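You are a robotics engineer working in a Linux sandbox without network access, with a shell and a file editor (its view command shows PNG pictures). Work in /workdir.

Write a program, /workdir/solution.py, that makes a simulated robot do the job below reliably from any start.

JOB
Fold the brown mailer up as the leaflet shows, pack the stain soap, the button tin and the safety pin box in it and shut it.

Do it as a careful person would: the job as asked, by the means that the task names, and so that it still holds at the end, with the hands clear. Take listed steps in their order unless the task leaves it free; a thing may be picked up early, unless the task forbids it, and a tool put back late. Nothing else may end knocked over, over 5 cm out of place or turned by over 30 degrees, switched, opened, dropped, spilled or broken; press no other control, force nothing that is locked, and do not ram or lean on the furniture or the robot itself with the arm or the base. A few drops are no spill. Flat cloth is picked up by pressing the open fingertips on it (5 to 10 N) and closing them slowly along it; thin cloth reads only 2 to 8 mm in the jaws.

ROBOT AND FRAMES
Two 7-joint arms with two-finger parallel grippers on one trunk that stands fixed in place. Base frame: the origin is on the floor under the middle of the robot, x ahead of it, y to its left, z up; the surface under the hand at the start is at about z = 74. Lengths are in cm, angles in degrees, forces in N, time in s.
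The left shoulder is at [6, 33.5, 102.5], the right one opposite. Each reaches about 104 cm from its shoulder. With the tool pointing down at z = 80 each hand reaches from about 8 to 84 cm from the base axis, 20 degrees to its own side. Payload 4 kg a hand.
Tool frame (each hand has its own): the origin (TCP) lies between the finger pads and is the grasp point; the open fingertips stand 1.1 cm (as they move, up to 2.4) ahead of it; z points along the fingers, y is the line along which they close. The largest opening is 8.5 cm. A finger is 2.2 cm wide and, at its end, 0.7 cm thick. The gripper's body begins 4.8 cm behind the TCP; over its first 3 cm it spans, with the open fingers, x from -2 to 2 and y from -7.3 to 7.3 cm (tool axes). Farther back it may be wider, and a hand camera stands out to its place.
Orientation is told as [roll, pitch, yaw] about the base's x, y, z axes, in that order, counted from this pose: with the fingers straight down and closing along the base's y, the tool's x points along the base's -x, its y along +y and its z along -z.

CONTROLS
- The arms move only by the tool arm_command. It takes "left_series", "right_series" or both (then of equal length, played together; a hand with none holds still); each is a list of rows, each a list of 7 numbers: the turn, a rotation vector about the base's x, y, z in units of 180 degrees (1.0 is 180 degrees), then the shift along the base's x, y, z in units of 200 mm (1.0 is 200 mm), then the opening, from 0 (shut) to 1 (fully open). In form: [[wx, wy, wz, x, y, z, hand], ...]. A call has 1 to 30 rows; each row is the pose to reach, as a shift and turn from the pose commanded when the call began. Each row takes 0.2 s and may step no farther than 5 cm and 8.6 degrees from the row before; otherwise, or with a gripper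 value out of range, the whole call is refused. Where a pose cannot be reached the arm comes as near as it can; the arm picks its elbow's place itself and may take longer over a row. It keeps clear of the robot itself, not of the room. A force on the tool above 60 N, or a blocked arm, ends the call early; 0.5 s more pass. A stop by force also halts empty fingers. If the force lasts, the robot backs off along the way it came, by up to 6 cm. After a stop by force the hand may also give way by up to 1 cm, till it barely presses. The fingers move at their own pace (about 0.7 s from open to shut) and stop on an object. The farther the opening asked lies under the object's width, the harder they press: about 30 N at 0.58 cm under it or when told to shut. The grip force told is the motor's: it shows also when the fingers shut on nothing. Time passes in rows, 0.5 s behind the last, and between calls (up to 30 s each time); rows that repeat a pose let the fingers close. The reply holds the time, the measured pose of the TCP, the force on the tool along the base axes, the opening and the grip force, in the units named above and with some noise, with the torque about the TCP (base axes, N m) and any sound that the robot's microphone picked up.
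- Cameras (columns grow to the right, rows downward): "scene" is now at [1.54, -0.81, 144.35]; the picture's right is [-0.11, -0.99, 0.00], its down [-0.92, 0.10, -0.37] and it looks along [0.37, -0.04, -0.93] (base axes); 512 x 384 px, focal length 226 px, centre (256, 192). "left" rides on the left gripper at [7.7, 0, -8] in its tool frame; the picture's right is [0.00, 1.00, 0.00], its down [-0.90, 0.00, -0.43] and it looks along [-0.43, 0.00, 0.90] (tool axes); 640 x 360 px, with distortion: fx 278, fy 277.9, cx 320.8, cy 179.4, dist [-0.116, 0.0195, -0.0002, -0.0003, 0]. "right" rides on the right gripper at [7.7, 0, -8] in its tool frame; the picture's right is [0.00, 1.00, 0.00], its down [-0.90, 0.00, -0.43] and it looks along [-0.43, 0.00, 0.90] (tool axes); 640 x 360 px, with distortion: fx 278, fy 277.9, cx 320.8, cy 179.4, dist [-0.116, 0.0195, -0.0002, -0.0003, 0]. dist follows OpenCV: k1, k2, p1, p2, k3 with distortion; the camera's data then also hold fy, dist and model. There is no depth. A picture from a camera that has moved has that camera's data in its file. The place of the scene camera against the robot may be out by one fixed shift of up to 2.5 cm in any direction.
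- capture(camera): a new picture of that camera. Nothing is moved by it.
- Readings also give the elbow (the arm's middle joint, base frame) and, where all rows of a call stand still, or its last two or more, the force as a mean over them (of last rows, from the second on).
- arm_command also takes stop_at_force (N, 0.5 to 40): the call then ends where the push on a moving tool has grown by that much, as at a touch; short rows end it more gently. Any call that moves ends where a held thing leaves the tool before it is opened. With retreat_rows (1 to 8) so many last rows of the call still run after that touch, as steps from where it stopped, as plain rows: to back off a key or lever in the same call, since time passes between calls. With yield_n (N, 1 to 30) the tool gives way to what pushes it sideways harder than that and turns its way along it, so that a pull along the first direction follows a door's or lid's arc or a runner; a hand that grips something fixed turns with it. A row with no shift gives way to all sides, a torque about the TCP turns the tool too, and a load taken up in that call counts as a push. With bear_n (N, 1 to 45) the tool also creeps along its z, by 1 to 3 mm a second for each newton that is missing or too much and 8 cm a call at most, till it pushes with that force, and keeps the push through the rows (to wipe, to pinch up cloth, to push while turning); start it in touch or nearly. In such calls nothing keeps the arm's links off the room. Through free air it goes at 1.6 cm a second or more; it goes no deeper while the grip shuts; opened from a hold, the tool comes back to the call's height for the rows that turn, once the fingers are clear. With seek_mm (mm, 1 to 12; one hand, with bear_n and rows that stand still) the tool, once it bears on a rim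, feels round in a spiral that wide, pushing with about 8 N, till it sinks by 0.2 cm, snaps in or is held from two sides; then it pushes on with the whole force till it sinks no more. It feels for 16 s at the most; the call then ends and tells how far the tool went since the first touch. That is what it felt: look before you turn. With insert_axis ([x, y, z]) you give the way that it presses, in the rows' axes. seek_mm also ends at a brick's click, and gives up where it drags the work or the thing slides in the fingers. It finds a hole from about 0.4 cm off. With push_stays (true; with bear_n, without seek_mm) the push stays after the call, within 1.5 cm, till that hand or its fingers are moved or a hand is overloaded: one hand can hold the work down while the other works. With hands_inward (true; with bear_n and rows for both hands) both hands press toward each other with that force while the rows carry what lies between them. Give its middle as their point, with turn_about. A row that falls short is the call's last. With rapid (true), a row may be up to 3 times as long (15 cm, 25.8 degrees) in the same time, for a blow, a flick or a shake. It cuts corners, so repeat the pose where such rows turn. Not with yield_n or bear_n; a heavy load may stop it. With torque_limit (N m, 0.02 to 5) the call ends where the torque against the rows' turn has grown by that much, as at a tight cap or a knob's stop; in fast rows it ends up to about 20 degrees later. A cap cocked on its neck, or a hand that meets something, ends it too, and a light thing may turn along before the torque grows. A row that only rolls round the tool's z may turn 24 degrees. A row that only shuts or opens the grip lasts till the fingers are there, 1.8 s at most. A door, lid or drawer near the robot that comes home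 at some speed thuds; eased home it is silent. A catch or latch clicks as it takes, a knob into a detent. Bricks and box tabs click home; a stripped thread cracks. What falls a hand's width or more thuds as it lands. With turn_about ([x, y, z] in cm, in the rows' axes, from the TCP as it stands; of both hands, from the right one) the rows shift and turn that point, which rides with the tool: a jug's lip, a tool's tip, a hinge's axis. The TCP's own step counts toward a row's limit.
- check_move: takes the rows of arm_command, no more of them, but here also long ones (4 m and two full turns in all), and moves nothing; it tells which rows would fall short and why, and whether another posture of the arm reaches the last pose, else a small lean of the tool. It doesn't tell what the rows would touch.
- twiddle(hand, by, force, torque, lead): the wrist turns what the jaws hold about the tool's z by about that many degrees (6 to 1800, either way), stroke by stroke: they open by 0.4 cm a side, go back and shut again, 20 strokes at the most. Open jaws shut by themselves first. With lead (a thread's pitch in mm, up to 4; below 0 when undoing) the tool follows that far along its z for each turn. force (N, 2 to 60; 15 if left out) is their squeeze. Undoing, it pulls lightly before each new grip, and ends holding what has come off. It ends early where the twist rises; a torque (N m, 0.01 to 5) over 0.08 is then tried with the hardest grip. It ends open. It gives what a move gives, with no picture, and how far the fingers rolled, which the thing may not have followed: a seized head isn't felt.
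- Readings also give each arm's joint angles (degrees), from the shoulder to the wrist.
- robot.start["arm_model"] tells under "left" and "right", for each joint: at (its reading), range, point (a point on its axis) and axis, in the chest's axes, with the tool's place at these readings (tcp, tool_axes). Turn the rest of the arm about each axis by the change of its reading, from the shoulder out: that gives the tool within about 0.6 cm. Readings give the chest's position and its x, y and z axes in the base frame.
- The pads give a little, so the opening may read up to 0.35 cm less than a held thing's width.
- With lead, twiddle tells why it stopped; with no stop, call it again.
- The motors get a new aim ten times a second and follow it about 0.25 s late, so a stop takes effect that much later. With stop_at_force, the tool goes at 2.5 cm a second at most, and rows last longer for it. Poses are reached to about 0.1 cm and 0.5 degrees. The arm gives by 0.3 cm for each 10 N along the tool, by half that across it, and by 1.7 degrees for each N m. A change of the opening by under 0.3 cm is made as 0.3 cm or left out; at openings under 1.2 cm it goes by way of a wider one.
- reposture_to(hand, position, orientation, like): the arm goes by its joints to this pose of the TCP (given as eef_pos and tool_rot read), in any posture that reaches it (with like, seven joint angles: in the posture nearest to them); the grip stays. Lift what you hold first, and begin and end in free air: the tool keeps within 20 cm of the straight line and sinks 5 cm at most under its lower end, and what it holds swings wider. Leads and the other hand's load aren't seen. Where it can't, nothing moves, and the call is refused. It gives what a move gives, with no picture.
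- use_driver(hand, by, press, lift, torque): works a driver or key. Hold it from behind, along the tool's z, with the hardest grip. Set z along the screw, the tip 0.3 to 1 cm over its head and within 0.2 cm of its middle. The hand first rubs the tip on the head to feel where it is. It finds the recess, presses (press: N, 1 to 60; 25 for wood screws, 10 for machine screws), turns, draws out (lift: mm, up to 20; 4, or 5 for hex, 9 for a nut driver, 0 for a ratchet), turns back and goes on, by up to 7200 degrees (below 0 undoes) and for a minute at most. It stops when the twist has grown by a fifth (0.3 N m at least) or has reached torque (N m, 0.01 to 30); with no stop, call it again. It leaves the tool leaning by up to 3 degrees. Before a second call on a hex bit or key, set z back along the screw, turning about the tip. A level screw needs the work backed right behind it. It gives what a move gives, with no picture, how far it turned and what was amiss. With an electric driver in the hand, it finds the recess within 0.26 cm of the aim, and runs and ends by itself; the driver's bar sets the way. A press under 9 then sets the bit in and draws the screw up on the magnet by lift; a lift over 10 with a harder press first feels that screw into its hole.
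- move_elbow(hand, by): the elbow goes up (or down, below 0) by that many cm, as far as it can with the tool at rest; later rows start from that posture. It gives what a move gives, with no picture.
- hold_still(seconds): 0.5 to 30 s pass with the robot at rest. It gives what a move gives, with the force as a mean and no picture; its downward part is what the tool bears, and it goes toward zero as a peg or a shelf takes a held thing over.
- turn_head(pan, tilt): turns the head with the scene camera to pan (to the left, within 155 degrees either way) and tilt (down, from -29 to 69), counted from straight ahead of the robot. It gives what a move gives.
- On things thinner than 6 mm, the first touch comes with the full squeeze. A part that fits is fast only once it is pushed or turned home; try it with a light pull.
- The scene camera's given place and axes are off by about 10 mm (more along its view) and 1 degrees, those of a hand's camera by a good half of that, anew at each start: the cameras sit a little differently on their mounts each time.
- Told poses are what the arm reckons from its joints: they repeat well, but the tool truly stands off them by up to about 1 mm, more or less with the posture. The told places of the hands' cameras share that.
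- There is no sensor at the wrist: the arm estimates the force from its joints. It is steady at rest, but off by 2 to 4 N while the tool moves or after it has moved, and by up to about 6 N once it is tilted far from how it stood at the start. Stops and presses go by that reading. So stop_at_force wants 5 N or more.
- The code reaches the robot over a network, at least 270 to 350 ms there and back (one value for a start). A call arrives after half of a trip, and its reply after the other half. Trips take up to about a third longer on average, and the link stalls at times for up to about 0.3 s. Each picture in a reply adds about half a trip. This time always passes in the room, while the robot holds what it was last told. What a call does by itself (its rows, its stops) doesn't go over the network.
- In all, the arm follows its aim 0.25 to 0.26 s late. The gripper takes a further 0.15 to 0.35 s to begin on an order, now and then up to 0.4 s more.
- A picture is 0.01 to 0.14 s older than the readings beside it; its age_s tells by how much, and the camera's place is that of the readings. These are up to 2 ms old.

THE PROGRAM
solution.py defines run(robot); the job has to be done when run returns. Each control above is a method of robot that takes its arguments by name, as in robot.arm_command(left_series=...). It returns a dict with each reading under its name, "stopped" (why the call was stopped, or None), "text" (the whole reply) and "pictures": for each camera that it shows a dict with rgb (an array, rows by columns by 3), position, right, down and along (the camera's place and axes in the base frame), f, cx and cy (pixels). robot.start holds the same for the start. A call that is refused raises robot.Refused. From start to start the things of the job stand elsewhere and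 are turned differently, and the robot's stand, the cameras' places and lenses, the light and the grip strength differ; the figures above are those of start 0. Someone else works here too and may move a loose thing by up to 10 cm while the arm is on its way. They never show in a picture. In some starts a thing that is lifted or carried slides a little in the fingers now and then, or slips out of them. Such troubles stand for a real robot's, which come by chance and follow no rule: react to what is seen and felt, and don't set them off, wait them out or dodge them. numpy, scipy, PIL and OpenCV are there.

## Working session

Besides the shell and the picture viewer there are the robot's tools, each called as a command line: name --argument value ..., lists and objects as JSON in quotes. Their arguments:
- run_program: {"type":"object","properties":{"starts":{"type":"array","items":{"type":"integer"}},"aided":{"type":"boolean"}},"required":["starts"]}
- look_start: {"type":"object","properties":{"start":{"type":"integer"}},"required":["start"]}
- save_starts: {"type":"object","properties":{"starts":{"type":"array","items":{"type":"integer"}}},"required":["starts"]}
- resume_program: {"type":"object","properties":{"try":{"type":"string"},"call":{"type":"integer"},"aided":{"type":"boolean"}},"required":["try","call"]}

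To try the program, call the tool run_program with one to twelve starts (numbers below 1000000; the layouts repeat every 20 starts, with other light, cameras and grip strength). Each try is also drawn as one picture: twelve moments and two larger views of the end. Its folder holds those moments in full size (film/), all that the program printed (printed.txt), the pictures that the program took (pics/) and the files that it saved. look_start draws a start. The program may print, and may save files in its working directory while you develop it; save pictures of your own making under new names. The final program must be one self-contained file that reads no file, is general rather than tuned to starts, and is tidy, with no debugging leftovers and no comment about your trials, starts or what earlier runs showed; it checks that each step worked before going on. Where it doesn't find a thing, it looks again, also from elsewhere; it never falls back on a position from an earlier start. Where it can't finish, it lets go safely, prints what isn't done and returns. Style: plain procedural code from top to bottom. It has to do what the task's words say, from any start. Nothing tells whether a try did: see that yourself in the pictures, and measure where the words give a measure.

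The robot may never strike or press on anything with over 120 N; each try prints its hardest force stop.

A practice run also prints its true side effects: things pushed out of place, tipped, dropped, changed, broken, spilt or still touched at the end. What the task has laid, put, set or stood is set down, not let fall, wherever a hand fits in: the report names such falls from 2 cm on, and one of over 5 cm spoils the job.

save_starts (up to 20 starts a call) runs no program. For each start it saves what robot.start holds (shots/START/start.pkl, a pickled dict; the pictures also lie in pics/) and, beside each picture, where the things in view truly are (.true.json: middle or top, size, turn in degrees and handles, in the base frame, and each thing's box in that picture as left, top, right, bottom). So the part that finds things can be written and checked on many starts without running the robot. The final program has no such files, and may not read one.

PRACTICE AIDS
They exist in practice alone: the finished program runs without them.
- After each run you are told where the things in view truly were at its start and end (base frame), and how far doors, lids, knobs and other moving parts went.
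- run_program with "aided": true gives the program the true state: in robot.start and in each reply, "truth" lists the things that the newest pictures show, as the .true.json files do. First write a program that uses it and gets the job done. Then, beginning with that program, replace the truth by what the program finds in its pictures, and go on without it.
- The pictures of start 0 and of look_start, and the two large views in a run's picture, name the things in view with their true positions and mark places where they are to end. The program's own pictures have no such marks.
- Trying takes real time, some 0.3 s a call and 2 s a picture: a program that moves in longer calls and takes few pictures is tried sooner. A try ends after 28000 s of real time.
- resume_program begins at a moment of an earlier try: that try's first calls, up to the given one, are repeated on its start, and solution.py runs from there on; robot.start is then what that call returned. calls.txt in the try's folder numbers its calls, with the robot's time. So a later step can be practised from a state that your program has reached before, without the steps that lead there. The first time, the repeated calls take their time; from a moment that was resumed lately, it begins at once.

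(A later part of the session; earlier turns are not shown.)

```bash
cd /workdir && ls
```

```text
__pycache__
dev
mk.sh
mont.py
pics
runs
shots
solution.py
start0
tab.py
tab2.py
tab3.py
v
```

```bash
cd /workdir && cat dev/lib.py && cat dev/lib2.py
```

```text
import numpy as np, cv2, pickle, json
from scipy.spatial.transform import Rotation as Rot
np.set_printoptions(precision=2, suppress=True, linewidth=200)
R0 = np.diag([-1., 1., -1.])
HANDS = ('left', 'right')
S = {}
class Halt(Exception): pass
def A(*a): return np.array(a, float)
def unit(v): v = np.asarray(v, float); return v / np.linalg.norm(v)
def rot_of(rpy): return Rot.from_euler('xyz', rpy, degrees=True).as_matrix() @ R0
def rpy_of(R): return Rot.from_matrix(R @ R0).as_euler('xyz', degrees=True)
def turn(axis, deg): return Rot.from_rotvec(unit(axis) * np.radians(deg)).as_matrix()
def frame(z, x):
    z = unit(z); x = unit(np.asarray(x, float) - z * np.dot(x, z)); return np.column_stack([x, np.cross(z, x), z])
def measured(h):
    r = S['last']; return np.array(r[h + '_eef_pos'], float), rot_of(r[h + '_tool_rot'])
def begin(robot):
    S['robot'] = robot; S['last'] = robot.start; S['n'] = 0
    for h in HANDS:
        p, R = measured(h); S[h] = [p, R, min(1, robot.start[h + '_gripper_width'] / 8.5)]
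    S['truth'] = {}
    note(robot.start)
def note(r):
    if h_ok(r): S['last'] = r
    for t in r.get('truth') or []: S['truth'][t['name'].replace('brown mailer ', '')] = t
    return r
def h_ok(r): return 'left_eef_pos' in r
def split(R, h):
    z = -R[:, 2]; ax = np.cross([0, 0, 1], z); n = np.linalg.norm(ax)
    tilt = ax / n * np.arctan2(n, z[2]) if n > 1e-9 else np.zeros(3)
    Y = Rot.from_rotvec(-tilt).as_matrix() @ R @ R0; yaw = np.degrees(np.arctan2(Y[1, 0], Y[0, 0]))
    low = -75 if h == 'left' else -285
    return np.r_[np.degrees(tilt[:2]), (yaw - low) % 360 + low]
def join(q): return Rot.from_rotvec([q[0], q[1], 0], degrees=True).as_matrix() @ turn([0, 0, 1], q[2]) @ R0
def steps(a, b, speed, spin, h):
    d = np.linalg.norm(b[0] - a[0]); q = split(b[1], h) - split(a[1], h); w = np.linalg.norm(q[:2]) + abs(q[2]) if np.linalg.norm(q[:2]) > 5 else np.linalg.norm(q) * 1.02
    return max(1, int(np.ceil(max(d / speed, w / spin) - 1e-6)))
def between(a, b, t, h):
    return [a[0] + (b[0] - a[0]) * t, join(split(a[1], h) * (1 - t) + split(b[1], h) * t), b[2]]
def move(left=None, right=None, speed=4., spin=8., **kw):
    """left/right: list of (p,R,open) waypoints (None keeps)."""
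    ways = {h: w for h, w in (('left', left), ('right', right)) if w}
    cur = {h: list(S[h]) for h in ways}; rows = {h: [] for h in ways}
    for i in range(max(len(w) for w in ways.values())):
        nxt = {}
        for h, w in ways.items():
            g = w[min(i, len(w) - 1)]; g = list(g) + [None] * (3 - len(g))
            nxt[h] = [c if x is None else x for x, c in zip(g, cur[h])]
        n = max(steps(cur[h], nxt[h], speed, spin, h) for h in ways)
        for h in ways: rows[h] += [between(cur[h], nxt[h], (k + 1) / n, h) for k in range(n)]
        cur = nxt
    n = len(next(iter(rows.values()))); i = 0
    while i < n:
        args = {}
        for h in ways:
            args[h + '_series'] = [[float(x) for x in (*(Rot.from_matrix(R @ S[h][1].T).as_rotvec() / np.pi), *((p - S[h][0]) / 20), np.clip(o, 0, 1))] for p, R, o in rows[h][i:i + 30]]
        r = note(S['robot'].arm_command(**args, **kw))
        for h in ways: S[h] = rows[h][i:i + 30][-1]
        if r['stopped'] or 'bear_n' in kw:
            for h in ways: S[h] = [*measured(h), S[h][2]]
        if r['stopped'] and 'left the tool' in r['stopped'] and not S.get('carry'):
            k = i + int(r['stopped'].split('row ')[1].split()[0]) - 1
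            return move(**{h: rows[h][k:] for h in ways}, speed=4.9, spin=8.5, **kw)
        if r['stopped']:
            if 'as much as was asked' not in r['stopped']: print('STOP', r['stopped']); raise Halt()
            break
        i += 30
    for h in ways:
        e = np.linalg.norm(measured(h)[0] - S[h][0]); w = np.degrees(Rot.from_matrix(measured(h)[1] @ S[h][1].T).magnitude())
        if e > 1.3 or w > 3: print('SHORT', h, round(e, 1), round(w, 1), r[h + '_joint angles'], [l for l in r['text'].split('\n') if not l.startswith(('left_', 'right_', 'time', 'chest', 'head', 'left j', 'right j'))])
    return r
def shot(cam, name=None):
    r = note(S['robot'].capture(camera=cam)); p = r['pictures'][cam]
    if name: pickle.dump(p, open(name + '.pkl', 'wb')); cv2.imwrite(name + '.png', p['rgb'][..., ::-1])
    return p
CAM_P = A(7.7, 0, -8); CAM_R = np.column_stack([A(0, 1, 0), unit([-.903, 0, -.43]), unit([-.43, 0, .903])])
def cam_pose(eye, target, down):
    z = unit(np.array(target, float) - eye); y = unit(np.array(down, float) - z * np.dot(down, z)); C = np.column_stack([np.cross(y, z), y, z])
    R = C @ CAM_R.T
    return np.array(eye, float) - R @ CAM_P, R
def show(tag=''):
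    r = S['last']
    print(tag, 't', r['time_s'], *[f"| {h[0]} {r[h+'_eef_pos']} {r[h+'_tool_rot']} F{r[h+'_wrist_force']} w{r[h+'_gripper_width']} err{np.linalg.norm(measured(h)[0]-S[h][0]):.2f}" for h in HANDS])
def run(robot):
    begin(robot)
    try: main(robot)
    except Halt: pass
TIP = 2.37
def set_box():
    t = S['truth']['brown mailer']; S['c'] = A(t['centre'][0], t['centre'][1], 74.0); S['B'] = turn([0, 0, 1], t['yaw'] + 90)
def W(u, v, z): return S['c'] + S['B'] @ A(u, v, z)
def ori(roll=0, pitch=0, yaw=0, spin=0): return S['B'] @ rot_of([roll, pitch, yaw]) @ turn([0, 0, 1], -spin)
def lean(tu=0, tv=0, yaw=0): return S['B'] @ join([-tv, tu, yaw])
def reach(o): return float(np.interp(o, [0, .2, .35, .5, .65, .8, 1], [2.37, 2.36, 2.29, 2.15, 1.95, 1.68, 1.1]))
def at(u, v, z, R, o=0, off=(0, 0, 0)):
    return [W(u, v, z) - R @ (A(0, 0, reach(o)) + A(*off)), R, o]
def sd(a): return np.sin(np.radians(a))
def cd(a): return np.cos(np.radians(a))
def go(h, way, **kw): return move(**{h: way}, **kw)
def hold(h, u, v, R, o, push=.9):
    go(h, [at(u, v, 1.6, R, o)])
    go(h, [at(u, v, -.6, R, o)], speed=.25, stop_at_force=6)
    go(h, [[S[h][0] - A(0, 0, push), R, o]] * 2)
def rise(h, dz): go(h, [[S[h][0] + A(0, 0, dz), None, None]])
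def draw(h, d): go(h, [[S[h][0] - S[h][1][:, 2] * d, None, None]])
def tip(h):
    p, R = measured(h); return S['B'].T @ (p + R[:, 2] * reach(S[h][2]) - S['c'])
def force(h): return S['B'].T @ np.array(S['last'][h + '_wrist_force'])
SH = {'front wall': 'F', 'back wall': 'B', 'lid': 'LID', 'tuck flap': 'T'}
for a_ in ('left', 'right'):
    for b_, c_ in (('front ear', 'fe'), ('back ear', 'be'), ('outer wall', 'o'), ('wall top', 't'), ('inner wall', 'i'), ('lid wing', 'w')): SH[a_ + ' ' + b_] = a_[0].upper() + c_
def ang(tag, *cams):
    if S.get('quiet'): return
    S['truth'] = {}
    for c in cams: shot(c)
    T = S['truth']; s = ' '.join(f"{SH[k]}={T[k]['now']:.0f}" for k in SH if k in T and abs(T[k]['now']) >= .5)
    m = T.get('brown mailer')
    if m: s += f" box{S['B'].T @ (A(*m['centre']) - S['c'])} y{m['yaw']} tilt{m['tilt']}"
    if S.get('q'): s += ' q' + str(np.round(S['last']['left_joint angles']).astype(int)) + str(np.round(S['last']['right_joint angles']).astype(int))
    print(f"{tag}: {s} | L{tip('left')} F{force('left').round(0)} R{tip('right')} F{force('right').round(0)}")
def chain(lengths, angles, side=0):
    p = A(0, .15); t = 0
    for l, a in zip(lengths, angles): t += a; p = p + l * A(cd(t), sd(t))
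    return p + side * A(sd(t), -cd(t))
def aim(a, x): return S['B'] @ frame(-np.array(a, float), x)
def touch(P, n, R, o=0):
    d = R.T @ S['B'] @ -unit(n)
    return at(*P, R, o, A(1.05 * np.clip(d[0] * 8, -1, 1), (.65 + o * 4.25) * np.clip(d[1] * 8, -1, 1), 0))
def tilted(az, tilt, cam=1):
    """wrist leans toward azimuth az (0=+u, 90=+v); tips level; cam=1: camera on the side of the lean, -1: opposite"""
    d = A(cd(az), sd(az), 0)
    return aim(d * sd(tilt) + A(0, 0, cd(tilt)), cam * d)
def tips(u, v, z, R, o):
    d = R.T @ A(0, 0, -1)
    return at(u, v, z, R, o, A(1.05 * np.clip(d[0] * 8, -1, 1), 0, 0))
def press(h, u, v, R, o, depth=1.0):
    go(h, [tips(u, v, 1.3, R, o)]); go(h, [tips(u, v, .3 - depth, R, o)], speed=.5)
def sym(P): return P+[(u,-v) for u,v in P[::-1]]
WING=[(12.1,8.2),(12.9,10.2),(14.0,11.8),(15.3,13.0),(16.7,13.6),(20.4,13.6),(22.3,8.2)]
EAR=[(5.95,8.95),(5.95,14.2),(10.2,14.2),(11.5,11.7),(11.7,8.95)]
PAN={'base':(None,None,None,sym([(-5.65,9.3),(5.65,9.3)])),
'F':('base',(-5.65,0),(0,1,0),sym([(-11.9,8.9),(-5.65,8.9)])),
'B':('base',(5.65,0),(0,-1,0),sym([(5.65,8.9),(11.95,8.9)])),
'L':('B',(11.95,0),(0,-1,0),sym([(11.95,8.2),(22.9,8.2)])),
'T':('L',(22.9,0),(0,-1,0),sym([(22.9,7.75),(26.6,7.75),(28,7.15),(28.6,5.75)]))}
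for n,s in (('L',1),('R',-1)):
    m=lambda P,k=1:[(k*u,s*v) for u,v in P]
    PAN[n+'fe']=('F',(0,s*8.95),(s,0,0),m(EAR,-1)); PAN[n+'be']=('B',(0,s*8.95),(s,0,0),m(EAR))
    PAN[n+'w']=('L',(0,s*8.2),(s,0,0),m(WING))
    PAN[n+'o']=('base',(0,s*9.3),(s,0,0),m([(-5.85,9.3),(-5.85,15.65),(5.85,15.65),(5.85,9.3)]))
    PAN[n+'t']=(n+'o',(0,s*15.65),(s,0,0),m([(-5.45,15.65),(-5.45,16.3),(5.45,16.3),(5.45,15.65)]))
    PAN[n+'i']=(n+'t',(0,s*16.3),(s,0,0),m([(-5.4,16.3),(-5.2,22.45),(-4,22.45),(-4,22.8),(-2,22.8),(-2,22.45),(2,22.45),(2,22.8),(4,22.8),(4,22.45),(5.2,22.45),(5.4,16.3)]))
def frames(ang):
    F={}
    for n,(par,piv,ax,P) in PAN.items():
        if par is None: F[n]=(np.eye(3),np.zeros(3)); continue
        R=turn(ax,ang.get(n,0)); p=A(*piv,.15); Rp,tp=F[par]; F[n]=(Rp@R,Rp@(p-R@p)+tp)
    return F
def spot(name, angles, u, v, gap=0):
    """place and outward normal of the underside point (u, v) of a panel"""
    R, t = frames(angles)[name]
    return R @ A(u, v, -gap) + t, R @ A(0, 0, -1)
def heard(r): return [l for l in r['text'].split('\n') if not l.startswith(('left', 'right', 'time', 'chest', 'head'))]
def st(tag, h, r): ang(f'{tag} w{r[h + "_gripper_width"]} f{r[h + "_gripper_force"]} {heard(r)}', 'scene', h)
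```

```bash
cd /workdir && cat dev/st.py && cat dev/e18.py && cat dev/e17.py
```

```text
def front_wall():
    RL = lean(28, 0, 180); RR = lean(-20, 0, 0)
    move(left=[at(1, 0, 14, RL, .8)], right=[at(-12, -15, 18, RR), at(-18, -2.5, 12, RR), at(-18, -2.5, 1, RR)])
    hold('left', 1, 0, RL, .8, .4)
    go('left', [[S['left'][0] - S['B'] @ A(2.5, 0, 0), None, None], [S['left'][0] - S['B'] @ A(2.5, 0, .5), None, None]], speed=.5); ang('hold', 'right')
    set_box()
    def path(t):
        r, d = (6.25, 1.5) if t < 70 else (4.8, 0)
        return at(-5.65 - r * cd(t) - .15 * sd(t), -2.5, .15 + r * sd(t) - .15 * cd(t), RR, 0, (-1.05, 0, -d))
    go('right', [at(-15, -2.5, -1.5, RR)] + [path(t) for t in range(-5, 146, 5)] + [path(145)])
    go('right', [path(t) for t in range(140, 59, -10)] + [at(-11, -2.5, 10, RR)]); ang('front', 'right')
    move(left=[at(3, 3, 14, RL, .8), at(12, 8, 20, lean(0, 0, 180), 0)], right=[at(-8, -15, 16, lean(0, -20, -60), .6)])
def lid_lift():
    RR = lean(0, -30, -90); RL = lean(0, 0, 0)
    move(left=[at(20, 0, 15, RL), at(30.6,-4,8,RL),at(30.6,-4,1,RL)],right=[at(0,-4,12,RR,.6), at(6.5,-4,6,RR,.6),at(6.5,-4,2,RR,.6)]); go('right',[at(6.5,-4,-.4,RR,.6)],speed=.5)
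    go('left', [at(30.6, -4, -.1, RL)]+[at(29.3, -4, -.15, RL)]*3, speed=.4); ang('touch')
    def path(s):
        p = chain([10.95, 5.65], A(1, .3) * s, .15); k = p - A(0, .15); p = p - unit(k) * .35
        return at(11.95+1.05 + p[0], -4, p[1] - .15, RL)
    go('left', [path(s) for s in np.arange(1, 26.1, 1.5)]); ang('up', 'right')
    go('left', [path(s) for s in np.arange(26,5,-3)]+[at(31,-4,1.5,RL)]); ang('released', 'right')
def back_wall():
    RR = lean(-28, 0, 0); V = 0
    go('right', [at(-1, -10, 10, lean(0, -30, -60), .6), at(.5, 0, 10, RR, .6), at(.5, 0, 2.5, RR, .6)])
    go('right', [at(.5, 0, -.3, RR, .6)], speed=.5)
    RL = lean(0, 0, 0)
    go('left', [at(31, V, -.1, RL), at(29.5, V, -.1, RL)], speed=.5); ang('under', 'right')
    def edge(b):
        l = np.interp(b, [0, 15, 36, 64], [0, 3, 15, 5]); R = lean(l, 0, 0)
        a = A(b, np.interp(b, [0, 12, 36, 64], [9, 19, 28, 60]), 2 + .05 * b); th = a.sum()
        back = np.interp(th + l, [80, 100], [2.2, 0])
        p = chain([6.3, 10.95, 5.65 - (2.2 - back)], a, .1)
        return at(5.65 + p[0], V, p[1], R, 0, (1.15, 0, -back))
    for b0 in range(0, 64, 16):
        go('left', [edge(b) for b in np.arange(b0, b0 + 16.1, 2)]); ang(f'b{b0+16}', 'right')
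    go('left', [edge(b) for b in range(60, 35, -4)] + [at(21, V, 17, RL), at(24, V, 20, RL)]); ang('rel', 'left', 'right')
    R1 = lean(5, 0, 180)
    go('left', [at(24, V, 20, R1), at(23.5, V, 5, R1)] + [at(u, V, z, lean(l, 0, 180)) for u, z, l in ((20, 4.5, 18), (17, 4, 25), (13.5, 3, 32))]); ang('in', 'right')
    def face(b):
        p = chain([5.2], [b], .15)
        return at(5.65 + p[0], V, p[1], lean(np.interp(b, [60, 140], [37, 20]), 0, 180), 0, (-1.05, 0, 0))
    for a, b in ((30, 60), (60, 90), (90, 120), (120, 145)):
        go('left', [face(t) for t in np.linspace(a, b, 6)]); ang(f'{b}', 'right')
    go('left', [face(b) for b in range(140, 55, -10)]+[at(14, V, 4, lean(32, 0, 180))]); ang('rel', 'right')
def lid_push():
    RR = aim([.5, -.75, .43], [-.8, 0, .6]); RL = lean(-8, 0, 0)
    go('right', [at(.5, 0, 10, lean(-28, 0, 0), .6), at(0, -18, 14, lean(0, -30, 0)), at(15, -22, 12, RR), at(18, -16, 6, RR)])
    go('left', [at(20, 0, 26, lean(0, 0, 0), .6), at(-2.5, -3, 24, RL, .6)]); press('left', -2.5, -3, RL, .6)
    def lid(B, gap=0): return touch(*spot('L', dict(B=B, L=30), 15.95, -6.8, gap), RR)
    go('right', [lid(25, 1.5)] + [lid(t) for t in range(25, 101, 5)]); ang('lid', 'scene')
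    go('right', [lid(t) for t in range(95, 34, -10)] + [at(15, -18, 9, RR), at(3, -24, 14, lean(0, -30, 0))]); ang('rel', 'scene')
def wall_push():
    RR = lean(-28, 0, 0); R1 = lean(5, 0, 180)
    go('left', [at(-2.5, -3, 27, lean(0, 0, 0), 0), at(24, 0, 27, R1), at(24, 0, 5, R1)])
    go('right', [at(-4, -15, 14, RR, .6), at(-1.5, 0, 12, RR, .6)]); press('right', -1.5, 0, RR, .6)
    def face(b): return touch(*spot('B', dict(B=b), 10.75, 0), lean(np.interp(b, [60, 140], [37, 25]), 0, 180))
    go('left', [at(u, 0, z, lean(l, 0, 180)) for u, z, l in ((20, 4.5, 18), (17, 4, 25), (13.5, 3, 32))]); ang('in', 'scene')
    go('left', [face(t) for t in range(40, 147, 5)] + [face(147)] * 2); ang('over', 'scene')
    go('left', [face(b) for b in range(140, 55, -10)] + [at(17, 0, 4, lean(25, 0, 180)), at(24, 0, 5, R1), at(24, 0, 27, R1)]); ang('rel', 'scene')
def ears(s):
    h = 'left' if s > 0 else 'right'; n = 'L' if s > 0 else 'R'
    for k, nm in ((-1, n + 'fe'), (1, n + 'be')):
        R = lean(-5 * k, 45 * s, 125 * s)
        def pt(E, gap=0): return touch(*spot(nm, {'B': 73, 'F': 73, nm: E}, k * 7.8, s * 12.7, gap), R)
        go(h, [at(k * 10.5, s * 20, 10, R), at(k * 10.5, s * 18, 3, R), pt(0, 3)] + [pt(E) for E in range(0, 147, 7)] + [pt(147)]); ang(nm, 'scene')
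        go(h, [pt(E) for E in range(140, 59, -20)] + [at(k * 3, s * 17, 4, R), at(k * 3, s * 20, 10, R)]); ang('rel', 'scene')
def side_angles(s, O, rho):
    n = 'L' if s > 0 else 'R'
    return {n + 'o': O, n + 't': rho / 2, n + 'i': rho / 2}
def side_lift(s, top=1.0):
    h = 'left' if s > 0 else 'right'; n = 'L' if s > 0 else 'R'; R = lean(0, 0, 90 * s)
    go(h, [at(0, s * 24.5, 12, R), at(0, s * 24.5, 1, R)])
    go(h, [at(0, s * 24.5, -.1, R)] + [at(0, s * 23.2, -.15, R)] * 3, speed=.4); ang('touch', 'scene')
    def path(t):
        P = spot(n + 'i', side_angles(s, 14 * t, 60 * t), 0, s * 22.45, -.1)[0]
        P = P - unit(P - A(0, s * 9.3, .15)) * .3
        return at(0, P[1] + s * 1.05, P[2] - .25, R)
    for a, b in ((0, .33), (.33, .66), (.66, top)):
        go(h, [path(t) for t in np.linspace(a, b, 6)]); ang(f'lift {b}', 'scene')
    go(h, [path(t) for t in np.linspace(top, .4, 4)] + [at(0, s * 25, 3, R), at(0, s * 26, 8, R)]); ang('rel', 'scene')
def cap(s, yaw, U=0, tu=0):
    h = 'left' if s > 0 else 'right'; n = 'L' if s > 0 else 'R'
    def inner(P, l, w, side):
        R = S['B'] @ turn([0, 1, 0], tu) @ join([-s * l, 0, yaw]); y = R[:, 1] * np.sign(R[:, 1] @ S['B'] @ A(0, s, 0)); o = w / 8.5
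        p, _, _ = at(*P, R, o); return [p + y * (w / 2 + side), R, o]
    def one(O, rho, d, l, w, side): return inner(spot(n + 'i', side_angles(s, O, rho), U, s * (16.3 + d))[0], l, w, side)
    def two(O, rho, d, r):
        a = side_angles(s, O, rho); I = spot(n + 'i', a, U, s * (16.3 + d))[0]; Q = spot(n + 'o', a, U, s * (9.3 + r))[0]; k = Q - I
        return inner(I, np.degrees(np.arctan2(-k[2], s * k[1])), np.linalg.norm(k), 0)
    go(h, [inner(A(U, s * 25, 8), 48, 0, .65), inner(A(U, s * 23, 1.4), 48, 0, .65), inner(A(U, s * 20.3, 1.4), 48, 0, .65)]); ang('under', 'scene')
    go(h, [inner(A(U, s * 18.9, 3.8), 48, 0, .65), one(22, 46, 3.5, 48, 0, .65), one(35, 60, 3.7, 45, 2, .65)], speed=1); ang('35 60', 'scene')
    go(h, [one(50, 80, 4, 35, 5, .65), one(50, 80, 4, 35, 5, .65)], speed=1); ang('50 80', 'scene')
    go(h, [one(58, 90, 4.1, 32, 6.5, .3), one(65, 100, 4.3, 30, 7, 0)], speed=1); ang('65 100', 'scene')
    for k in ((75, 108, 4.5, 3.4), (86, 115, 4.5, 3), (90, 140, 4.5, 2.2), (90, 165, 4.5, 2), (90, 180, 4.5, 2)):
        g = two(*k); r = go(h, [g, g, g], speed=1); ang(f'{k} w{r[h + "_gripper_width"]} f{r[h + "_gripper_force"]}', 'scene')
        if 'sound' in r['text'] or 'click' in r['text']: print(r['text'][-300:])
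    r = go(h, [[None, None, 0]] * 4); ang(f'shut w{r[h + "_gripper_width"]} f{r[h + "_gripper_force"]}', 'scene'); print(r['text'][-300:])
    go(h, [[None, None, .3]] * 3); draw(h, 10); ang('open', 'scene')
def ear_press(s, yaw, top=92):
    h = 'left' if s > 0 else 'right'; R = lean(0, 0, yaw)
    def pt(a, dz=0):
        u = 5.65 + 5.2 * cd(a) - 3.9 * sd(a); z = .15 + 5.2 * sd(a) + 3.9 * cd(a)
        return at(0, s * 9.8, z + dz, R, 2 * (u - .65) / 8.5)
    go(h, [pt(66, 8), pt(66, 1), pt(66, 1)]); go(h, [pt(66, -.25)] * 2, speed=.3); ang('touch', 'scene', h)
    for a in (72, 78, 84, 90, 95): r = go(h, [pt(a, -.3)] * 4)
    ang('stop', 'scene', h)
    r = go(h, [pt(top, -.3)] * 5); ang(f'eased {r[h + "_gripper_width"]}', 'scene', h)
def roll(s, yaw, U=0, tu=0):
    h = 'left' if s > 0 else 'right'; n = 'L' if s > 0 else 'R'
    def inner(P, l, w, side):
        R = S['B'] @ turn([0, 1, 0], tu) @ join([-s * l, 0, yaw]); y = R[:, 1] * np.sign(R[:, 1] @ S['B'] @ A(0, s, 0)); o = w / 8.5
        p, _, _ = at(*P, R, o); return [p + y * (w / 2 + side), R, o]
    def one(O, rho, d, l, w, side): return inner(spot(n + 'i', side_angles(s, O, rho), U, s * (16.3 + d))[0], l, w, side)
    def two(O, rho, d, r):
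        a = side_angles(s, O, rho); I = spot(n + 'i', a, U, s * (16.3 + d))[0]; Q = spot(n + 'o', a, U, s * (9.3 + r))[0]; k = Q - I
        return inner(I, np.degrees(np.arctan2(-k[2], s * k[1])), np.linalg.norm(k), 0)
    g = one(57, 85, 4.1, 32, 7.5, .3)
    go(h, [[g[0] - g[1][:, 2] * 8, g[1], g[2]], g]); ang('on', 'scene', h)
    go(h, [one(65, 100, 4.3, 30, 7, 0)], speed=1); ang('65 100', 'scene', h)
    for k in ((75, 108, 4.5, 3.4), (86, 115, 4.5, 3), (90, 140, 4.5, 2.2), (90, 165, 4.5, 2), (90, 180, 4.5, 2)):
        g = two(*k); r = go(h, [g, g, g], speed=1); ang(f'{k} w{r[h + "_gripper_width"]} f{r[h + "_gripper_force"]}', 'scene', h)
        if 'sound' in r['text'] or 'click' in r['text']: print([l for l in r['text'].split('\n') if 'click' in l or 'sound' in l])
    r = go(h, [[None, None, 0]] * 4); ang(f'shut w{r[h + "_gripper_width"]} f{r[h + "_gripper_force"]}', 'scene', h); print([l for l in r['text'].split('\n') if 'click' in l or 'sound' in l])
    go(h, [[None, None, .3]] * 3); ang('open', 'scene', h); draw(h, 10); ang('out', 'scene', h)
def side_tools(s, yaw, U=0):
    h = 'left' if s > 0 else 'right'; n = 'L' if s > 0 else 'R'; side = 'left ' if s > 0 else 'right '
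    def inner(P, l, w, side):
        R = S['B'] @ join([-s * l, 0, yaw]); y = R[:, 1] * np.sign(R[:, 1] @ S['B'] @ A(0, s, 0)); o = w / 8.5
        p, _, _ = at(*P, R, o); return [p + y * (w / 2 + side), R, o]
    def one(O, rho, d, l, w, side): return inner(spot(n + 'i', side_angles(s, O, rho), U, s * (16.3 + d))[0], l, w, side)
    def two(O, rho, d, r):
        a = side_angles(s, O, rho); I = spot(n + 'i', a, U, s * (16.3 + d))[0]; Q = spot(n + 'o', a, U, s * (9.3 + r))[0]; k = Q - I
        return inner(I, np.degrees(np.arctan2(-k[2], s * k[1])), np.linalg.norm(k), 0)
    def st(tag, r):
        S['truth'] = {}; shot('scene'); shot(h); T = S['truth']
        print(tag, r[h + '_gripper_width'], r[h + '_gripper_force'], heard(r), [T[k]['now'] if k in T else None for k in [side + k for k in ('outer wall', 'wall top', 'inner wall', 'front ear', 'back ear')] + ['front wall', 'back wall']], tip(h), force(h).round(0))
    return inner, one, two, st
def ear_pt(s, yaw, a, dz=0):
    u = 5.65 + 5.2 * cd(a) - 3.9 * sd(a); z = .15 + 5.2 * sd(a) + 3.9 * cd(a)
    return at(0, s * 9.8, z + dz, lean(0, 0, yaw), 2 * (u - .65) / 8.5)
def side_raise(s, yaw):
    h = 'left' if s > 0 else 'right'; n = 'L' if s > 0 else 'R'; R = lean(0, 0, yaw); inner, one, two, st = side_tools(s, yaw)
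    def cfg(O, rho): return {n + 'o': O, n + 't': rho - 9 if rho > 18 else rho / 2, n + 'i': 9 if rho > 18 else rho / 2}
    go(h, [at(0, s * 24.5, 12, R), at(0, s * 24.5, 1, R)])
    st('touch', go(h, [at(0, s * 24.5, -.1, R)] + [at(0, s * 23.2, -.15, R)] * 3, speed=.4))
    def edge(t):
        P = spot(n + 'i', cfg(8 * t, 78 * t), 0, s * 22.45, -.1)[0]
        P = P - unit(P - A(0, s * 9.3, .15)) * .3
        return at(0, P[1] + s * 1.05, P[2] - .25, R)
    def face(O, rho, d=4.5): P = spot(n + 'i', cfg(O, rho), 0, s * (16.3 + d))[0]; return at(0, P[1] + s * 1.05, P[2], R)
    st('half', go(h, [edge(t) for t in np.linspace(0, .5, 9)]))
    st('up', go(h, [edge(t) for t in np.linspace(.5, 1, 9)]))
    st('slid', go(h, [face(0, 88)], speed=.7))
    for a, b in (((0, 88), (25, 90)), ((25, 90), (50, 93)), ((50, 93), (72, 95))):
        st(b, go(h, [face(*k) for k in np.linspace(a, b, 6)]))
    st('rel', go(h, [face(*k) for k in np.linspace((72, 95), (25, 40), 8)] + [at(0, s * 20, 14, R)]))
def side_up(s):
    h = 'left' if s > 0 else 'right'; n = 'L' if s > 0 else 'R'; R = lean(0, 0, 90 * s); inner, one, two, st = side_tools(s, 0)
    def cfg(O, rho): return {n + 'o': O, n + 't': rho - min(15, rho / 2), n + 'i': min(15, rho / 2)}
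    go(h, [at(0, s * 24.5, 14, R), at(0, s * 24.5, 1, R)])
    go(h, [at(0, s * 24.5, -.1, R)] + [at(0, s * 23.2, -.15, R)] * 3, speed=.4)
    def edge(O, rho):
        P = spot(n + 'i', cfg(O, rho), 0, s * 22.45, -.1)[0]
        P = P - unit(P - A(0, s * 9.3, .15)) * .3
        return at(0, P[1] + s * 1.05, P[2] - .3, R)
    K = [(0, 0), (3, 25), (5, 55), (4, 88)]
    st('up', go(h, [edge(*k) for a, b in zip(K, K[1:]) for k in np.linspace(a, b, 7)[1:]]))
    R2 = lean(0, 48 * s, 90 * s)
    st('rel', go(h, [edge(2, 70), edge(0, 50), at(0, s * 23.5, 4, R), at(0, s * 23, 3, R2)]))
    def face(O, rho, d): return touch(*spot(n + 'i', cfg(O, rho), 0, s * (16.3 + d)), R2)
    low = lambda v: tips(0, s * v, .15, R2, 0)
    st('under', go(h, [low(21), low(18)], speed=1.5))
    K = [(3, 42, 2.2), (25, 50, 2), (55, 55, 2), (84, 60, 2)]
    for a, b in zip(K, K[1:]): st(b, go(h, [face(*k) for k in np.linspace(a, b, 7)[1:]]))
    st('rel', go(h, [face(70, 55, 2), face(55, 48, 2), face(35, 40, 2), at(0, s * 22, 10, R2), at(0, s * 22, 18, R)]))
def ear_hold(s, yaw):
    h = 'left' if s > 0 else 'right'; R = lean(0, 0, yaw)
    def pt(a, dz):
        u = 5.65 + 5.2 * cd(a) - 3.9 * sd(a); z = .15 + 5.2 * sd(a) + 3.9 * cd(a)
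        return at(0, s * np.interp(a, [66, 80], [9.8, 9.1]), z + dz, R, 2 * (u - .65) / 8.5)
    go(h, [pt(66, 10), pt(66, 1), pt(66, 1)]); go(h, [pt(66, -.25)] * 2, speed=.3); ang('touch', 'scene', h)
    for a in (72, 78, 84, 90, 95): r = go(h, [pt(a, -.3)] * 4)
    ang('stop', 'scene', h)
    r = go(h, [pt(89.5, -.3)] * 5); ang(f'eased {r[h + "_gripper_width"]}', 'scene', h)
def roll2(s, yaw, tu, U):
    h = 'left' if s > 0 else 'right'; n = 'L' if s > 0 else 'R'; st = side_tools(s, 0)[3]
    def inner(P, l, w, side):
        R = S['B'] @ turn([1, 0, 0], -s * l) @ join([0, tu, yaw]); y = R[:, 1] * np.sign(R[:, 1] @ S['B'] @ A(0, s, 0)); o = w / 8.5
        p, _, _ = at(*P, R, o); return [p + y * (w / 2 + side), R, o]
    def one(O, rho, d, l, w, side): return inner(spot(n + 'i', side_angles(s, O, rho), U, s * (16.3 + d))[0], l, w, side)
    def two(O, rho, d, r):
        a = side_angles(s, O, rho); I = spot(n + 'i', a, U, s * (16.3 + d))[0]; Q = spot(n + 'o', a, U, s * (9.3 + r))[0]; k = Q - I
        return inner(I, np.degrees(np.arctan2(-k[2], s * k[1])), np.linalg.norm(k), 0)
    st('by', go(h, [inner(A(U, s * 20, 17), 45, 7, .65), inner(A(U, s * 18, 9), 45, 7, .65)]))
    st('50', go(h, [one(45, 55, 3.8, 45, 7, .65), one(52, 75, 4, 38, 7, .65)], speed=1))
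    st('65', go(h, [one(58, 90, 4.1, 32, 7, .3), one(65, 100, 4.3, 30, 7, 0)], speed=1))
    for k in ((75, 108, 4.5, 3.4), (86, 115, 4.5, 3), (90, 128, 4.5, 2.5), (90, 140, 4.5, 2.2), (90, 160, 4.5, 2)):
        g = two(*k); st(k, go(h, [g, g, g], speed=1))
        if force(h)[2] > 14: raise Halt()
    def g(z, w): return at(U, s * (9.45 - max(w, .9) / 2), z, lean(tu, 0, yaw), w / 8.5)
    for w in (1.6, .85): st(w, go(h, [g(2, w)] * 5))
    st('shut', go(h, [g(2, 0)] * 5))
    st('open', go(h, [g(2, 2.5)] * 5))
    return g, st
def main(robot):
    shot('scene'); set_box(); S['q'] = 1
    go('right', [at(0, -20, 20, lean(0, -30, 0), .8)])
    go('left', [at(0, 20, 20, lean(0, 0, 270), .8)])
    ear_hold(1, 270)
    g, st = roll2(-1, 0, 0, 0)
    go('left', [[S['left'][0] + A(0, 0, 1), None, .3]] * 3); rise('left', 12)
    go('right', [at(0, -9, 2, lean(0, 0, 0), 0)] * 5); ang('held', 'scene', 'left'); set_box()
    g, st = roll2(1, 180, -15, -.5); ang('end', 'scene')
def main(robot):
    set_box()
    RL = lean(-3, 10, 270); RR = lean(0, -10, 0)
    go('left', [at(-2.5, 5, 14, lean(0, 0, 200), .25), at(-.5, 6, 14, RL, .25)]); press('left', -.5, 5.5, RL, .25)
    side_up(-1)
    go('left', [at(-.5, 6, 16, RL, .25), at(0, 22, 18, lean(0, 0, 200), 0), at(0, 24.5, 16, lean(0, 0, 90), 0)])
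    shot('scene'); set_box()
    go('right', [at(-1, -3, 18, RR, .4)]); press('right', -1, -3, RR, .4)
    side_up(1)
    draw('right', 16); ang('free', 'scene', 'left', 'right')
```

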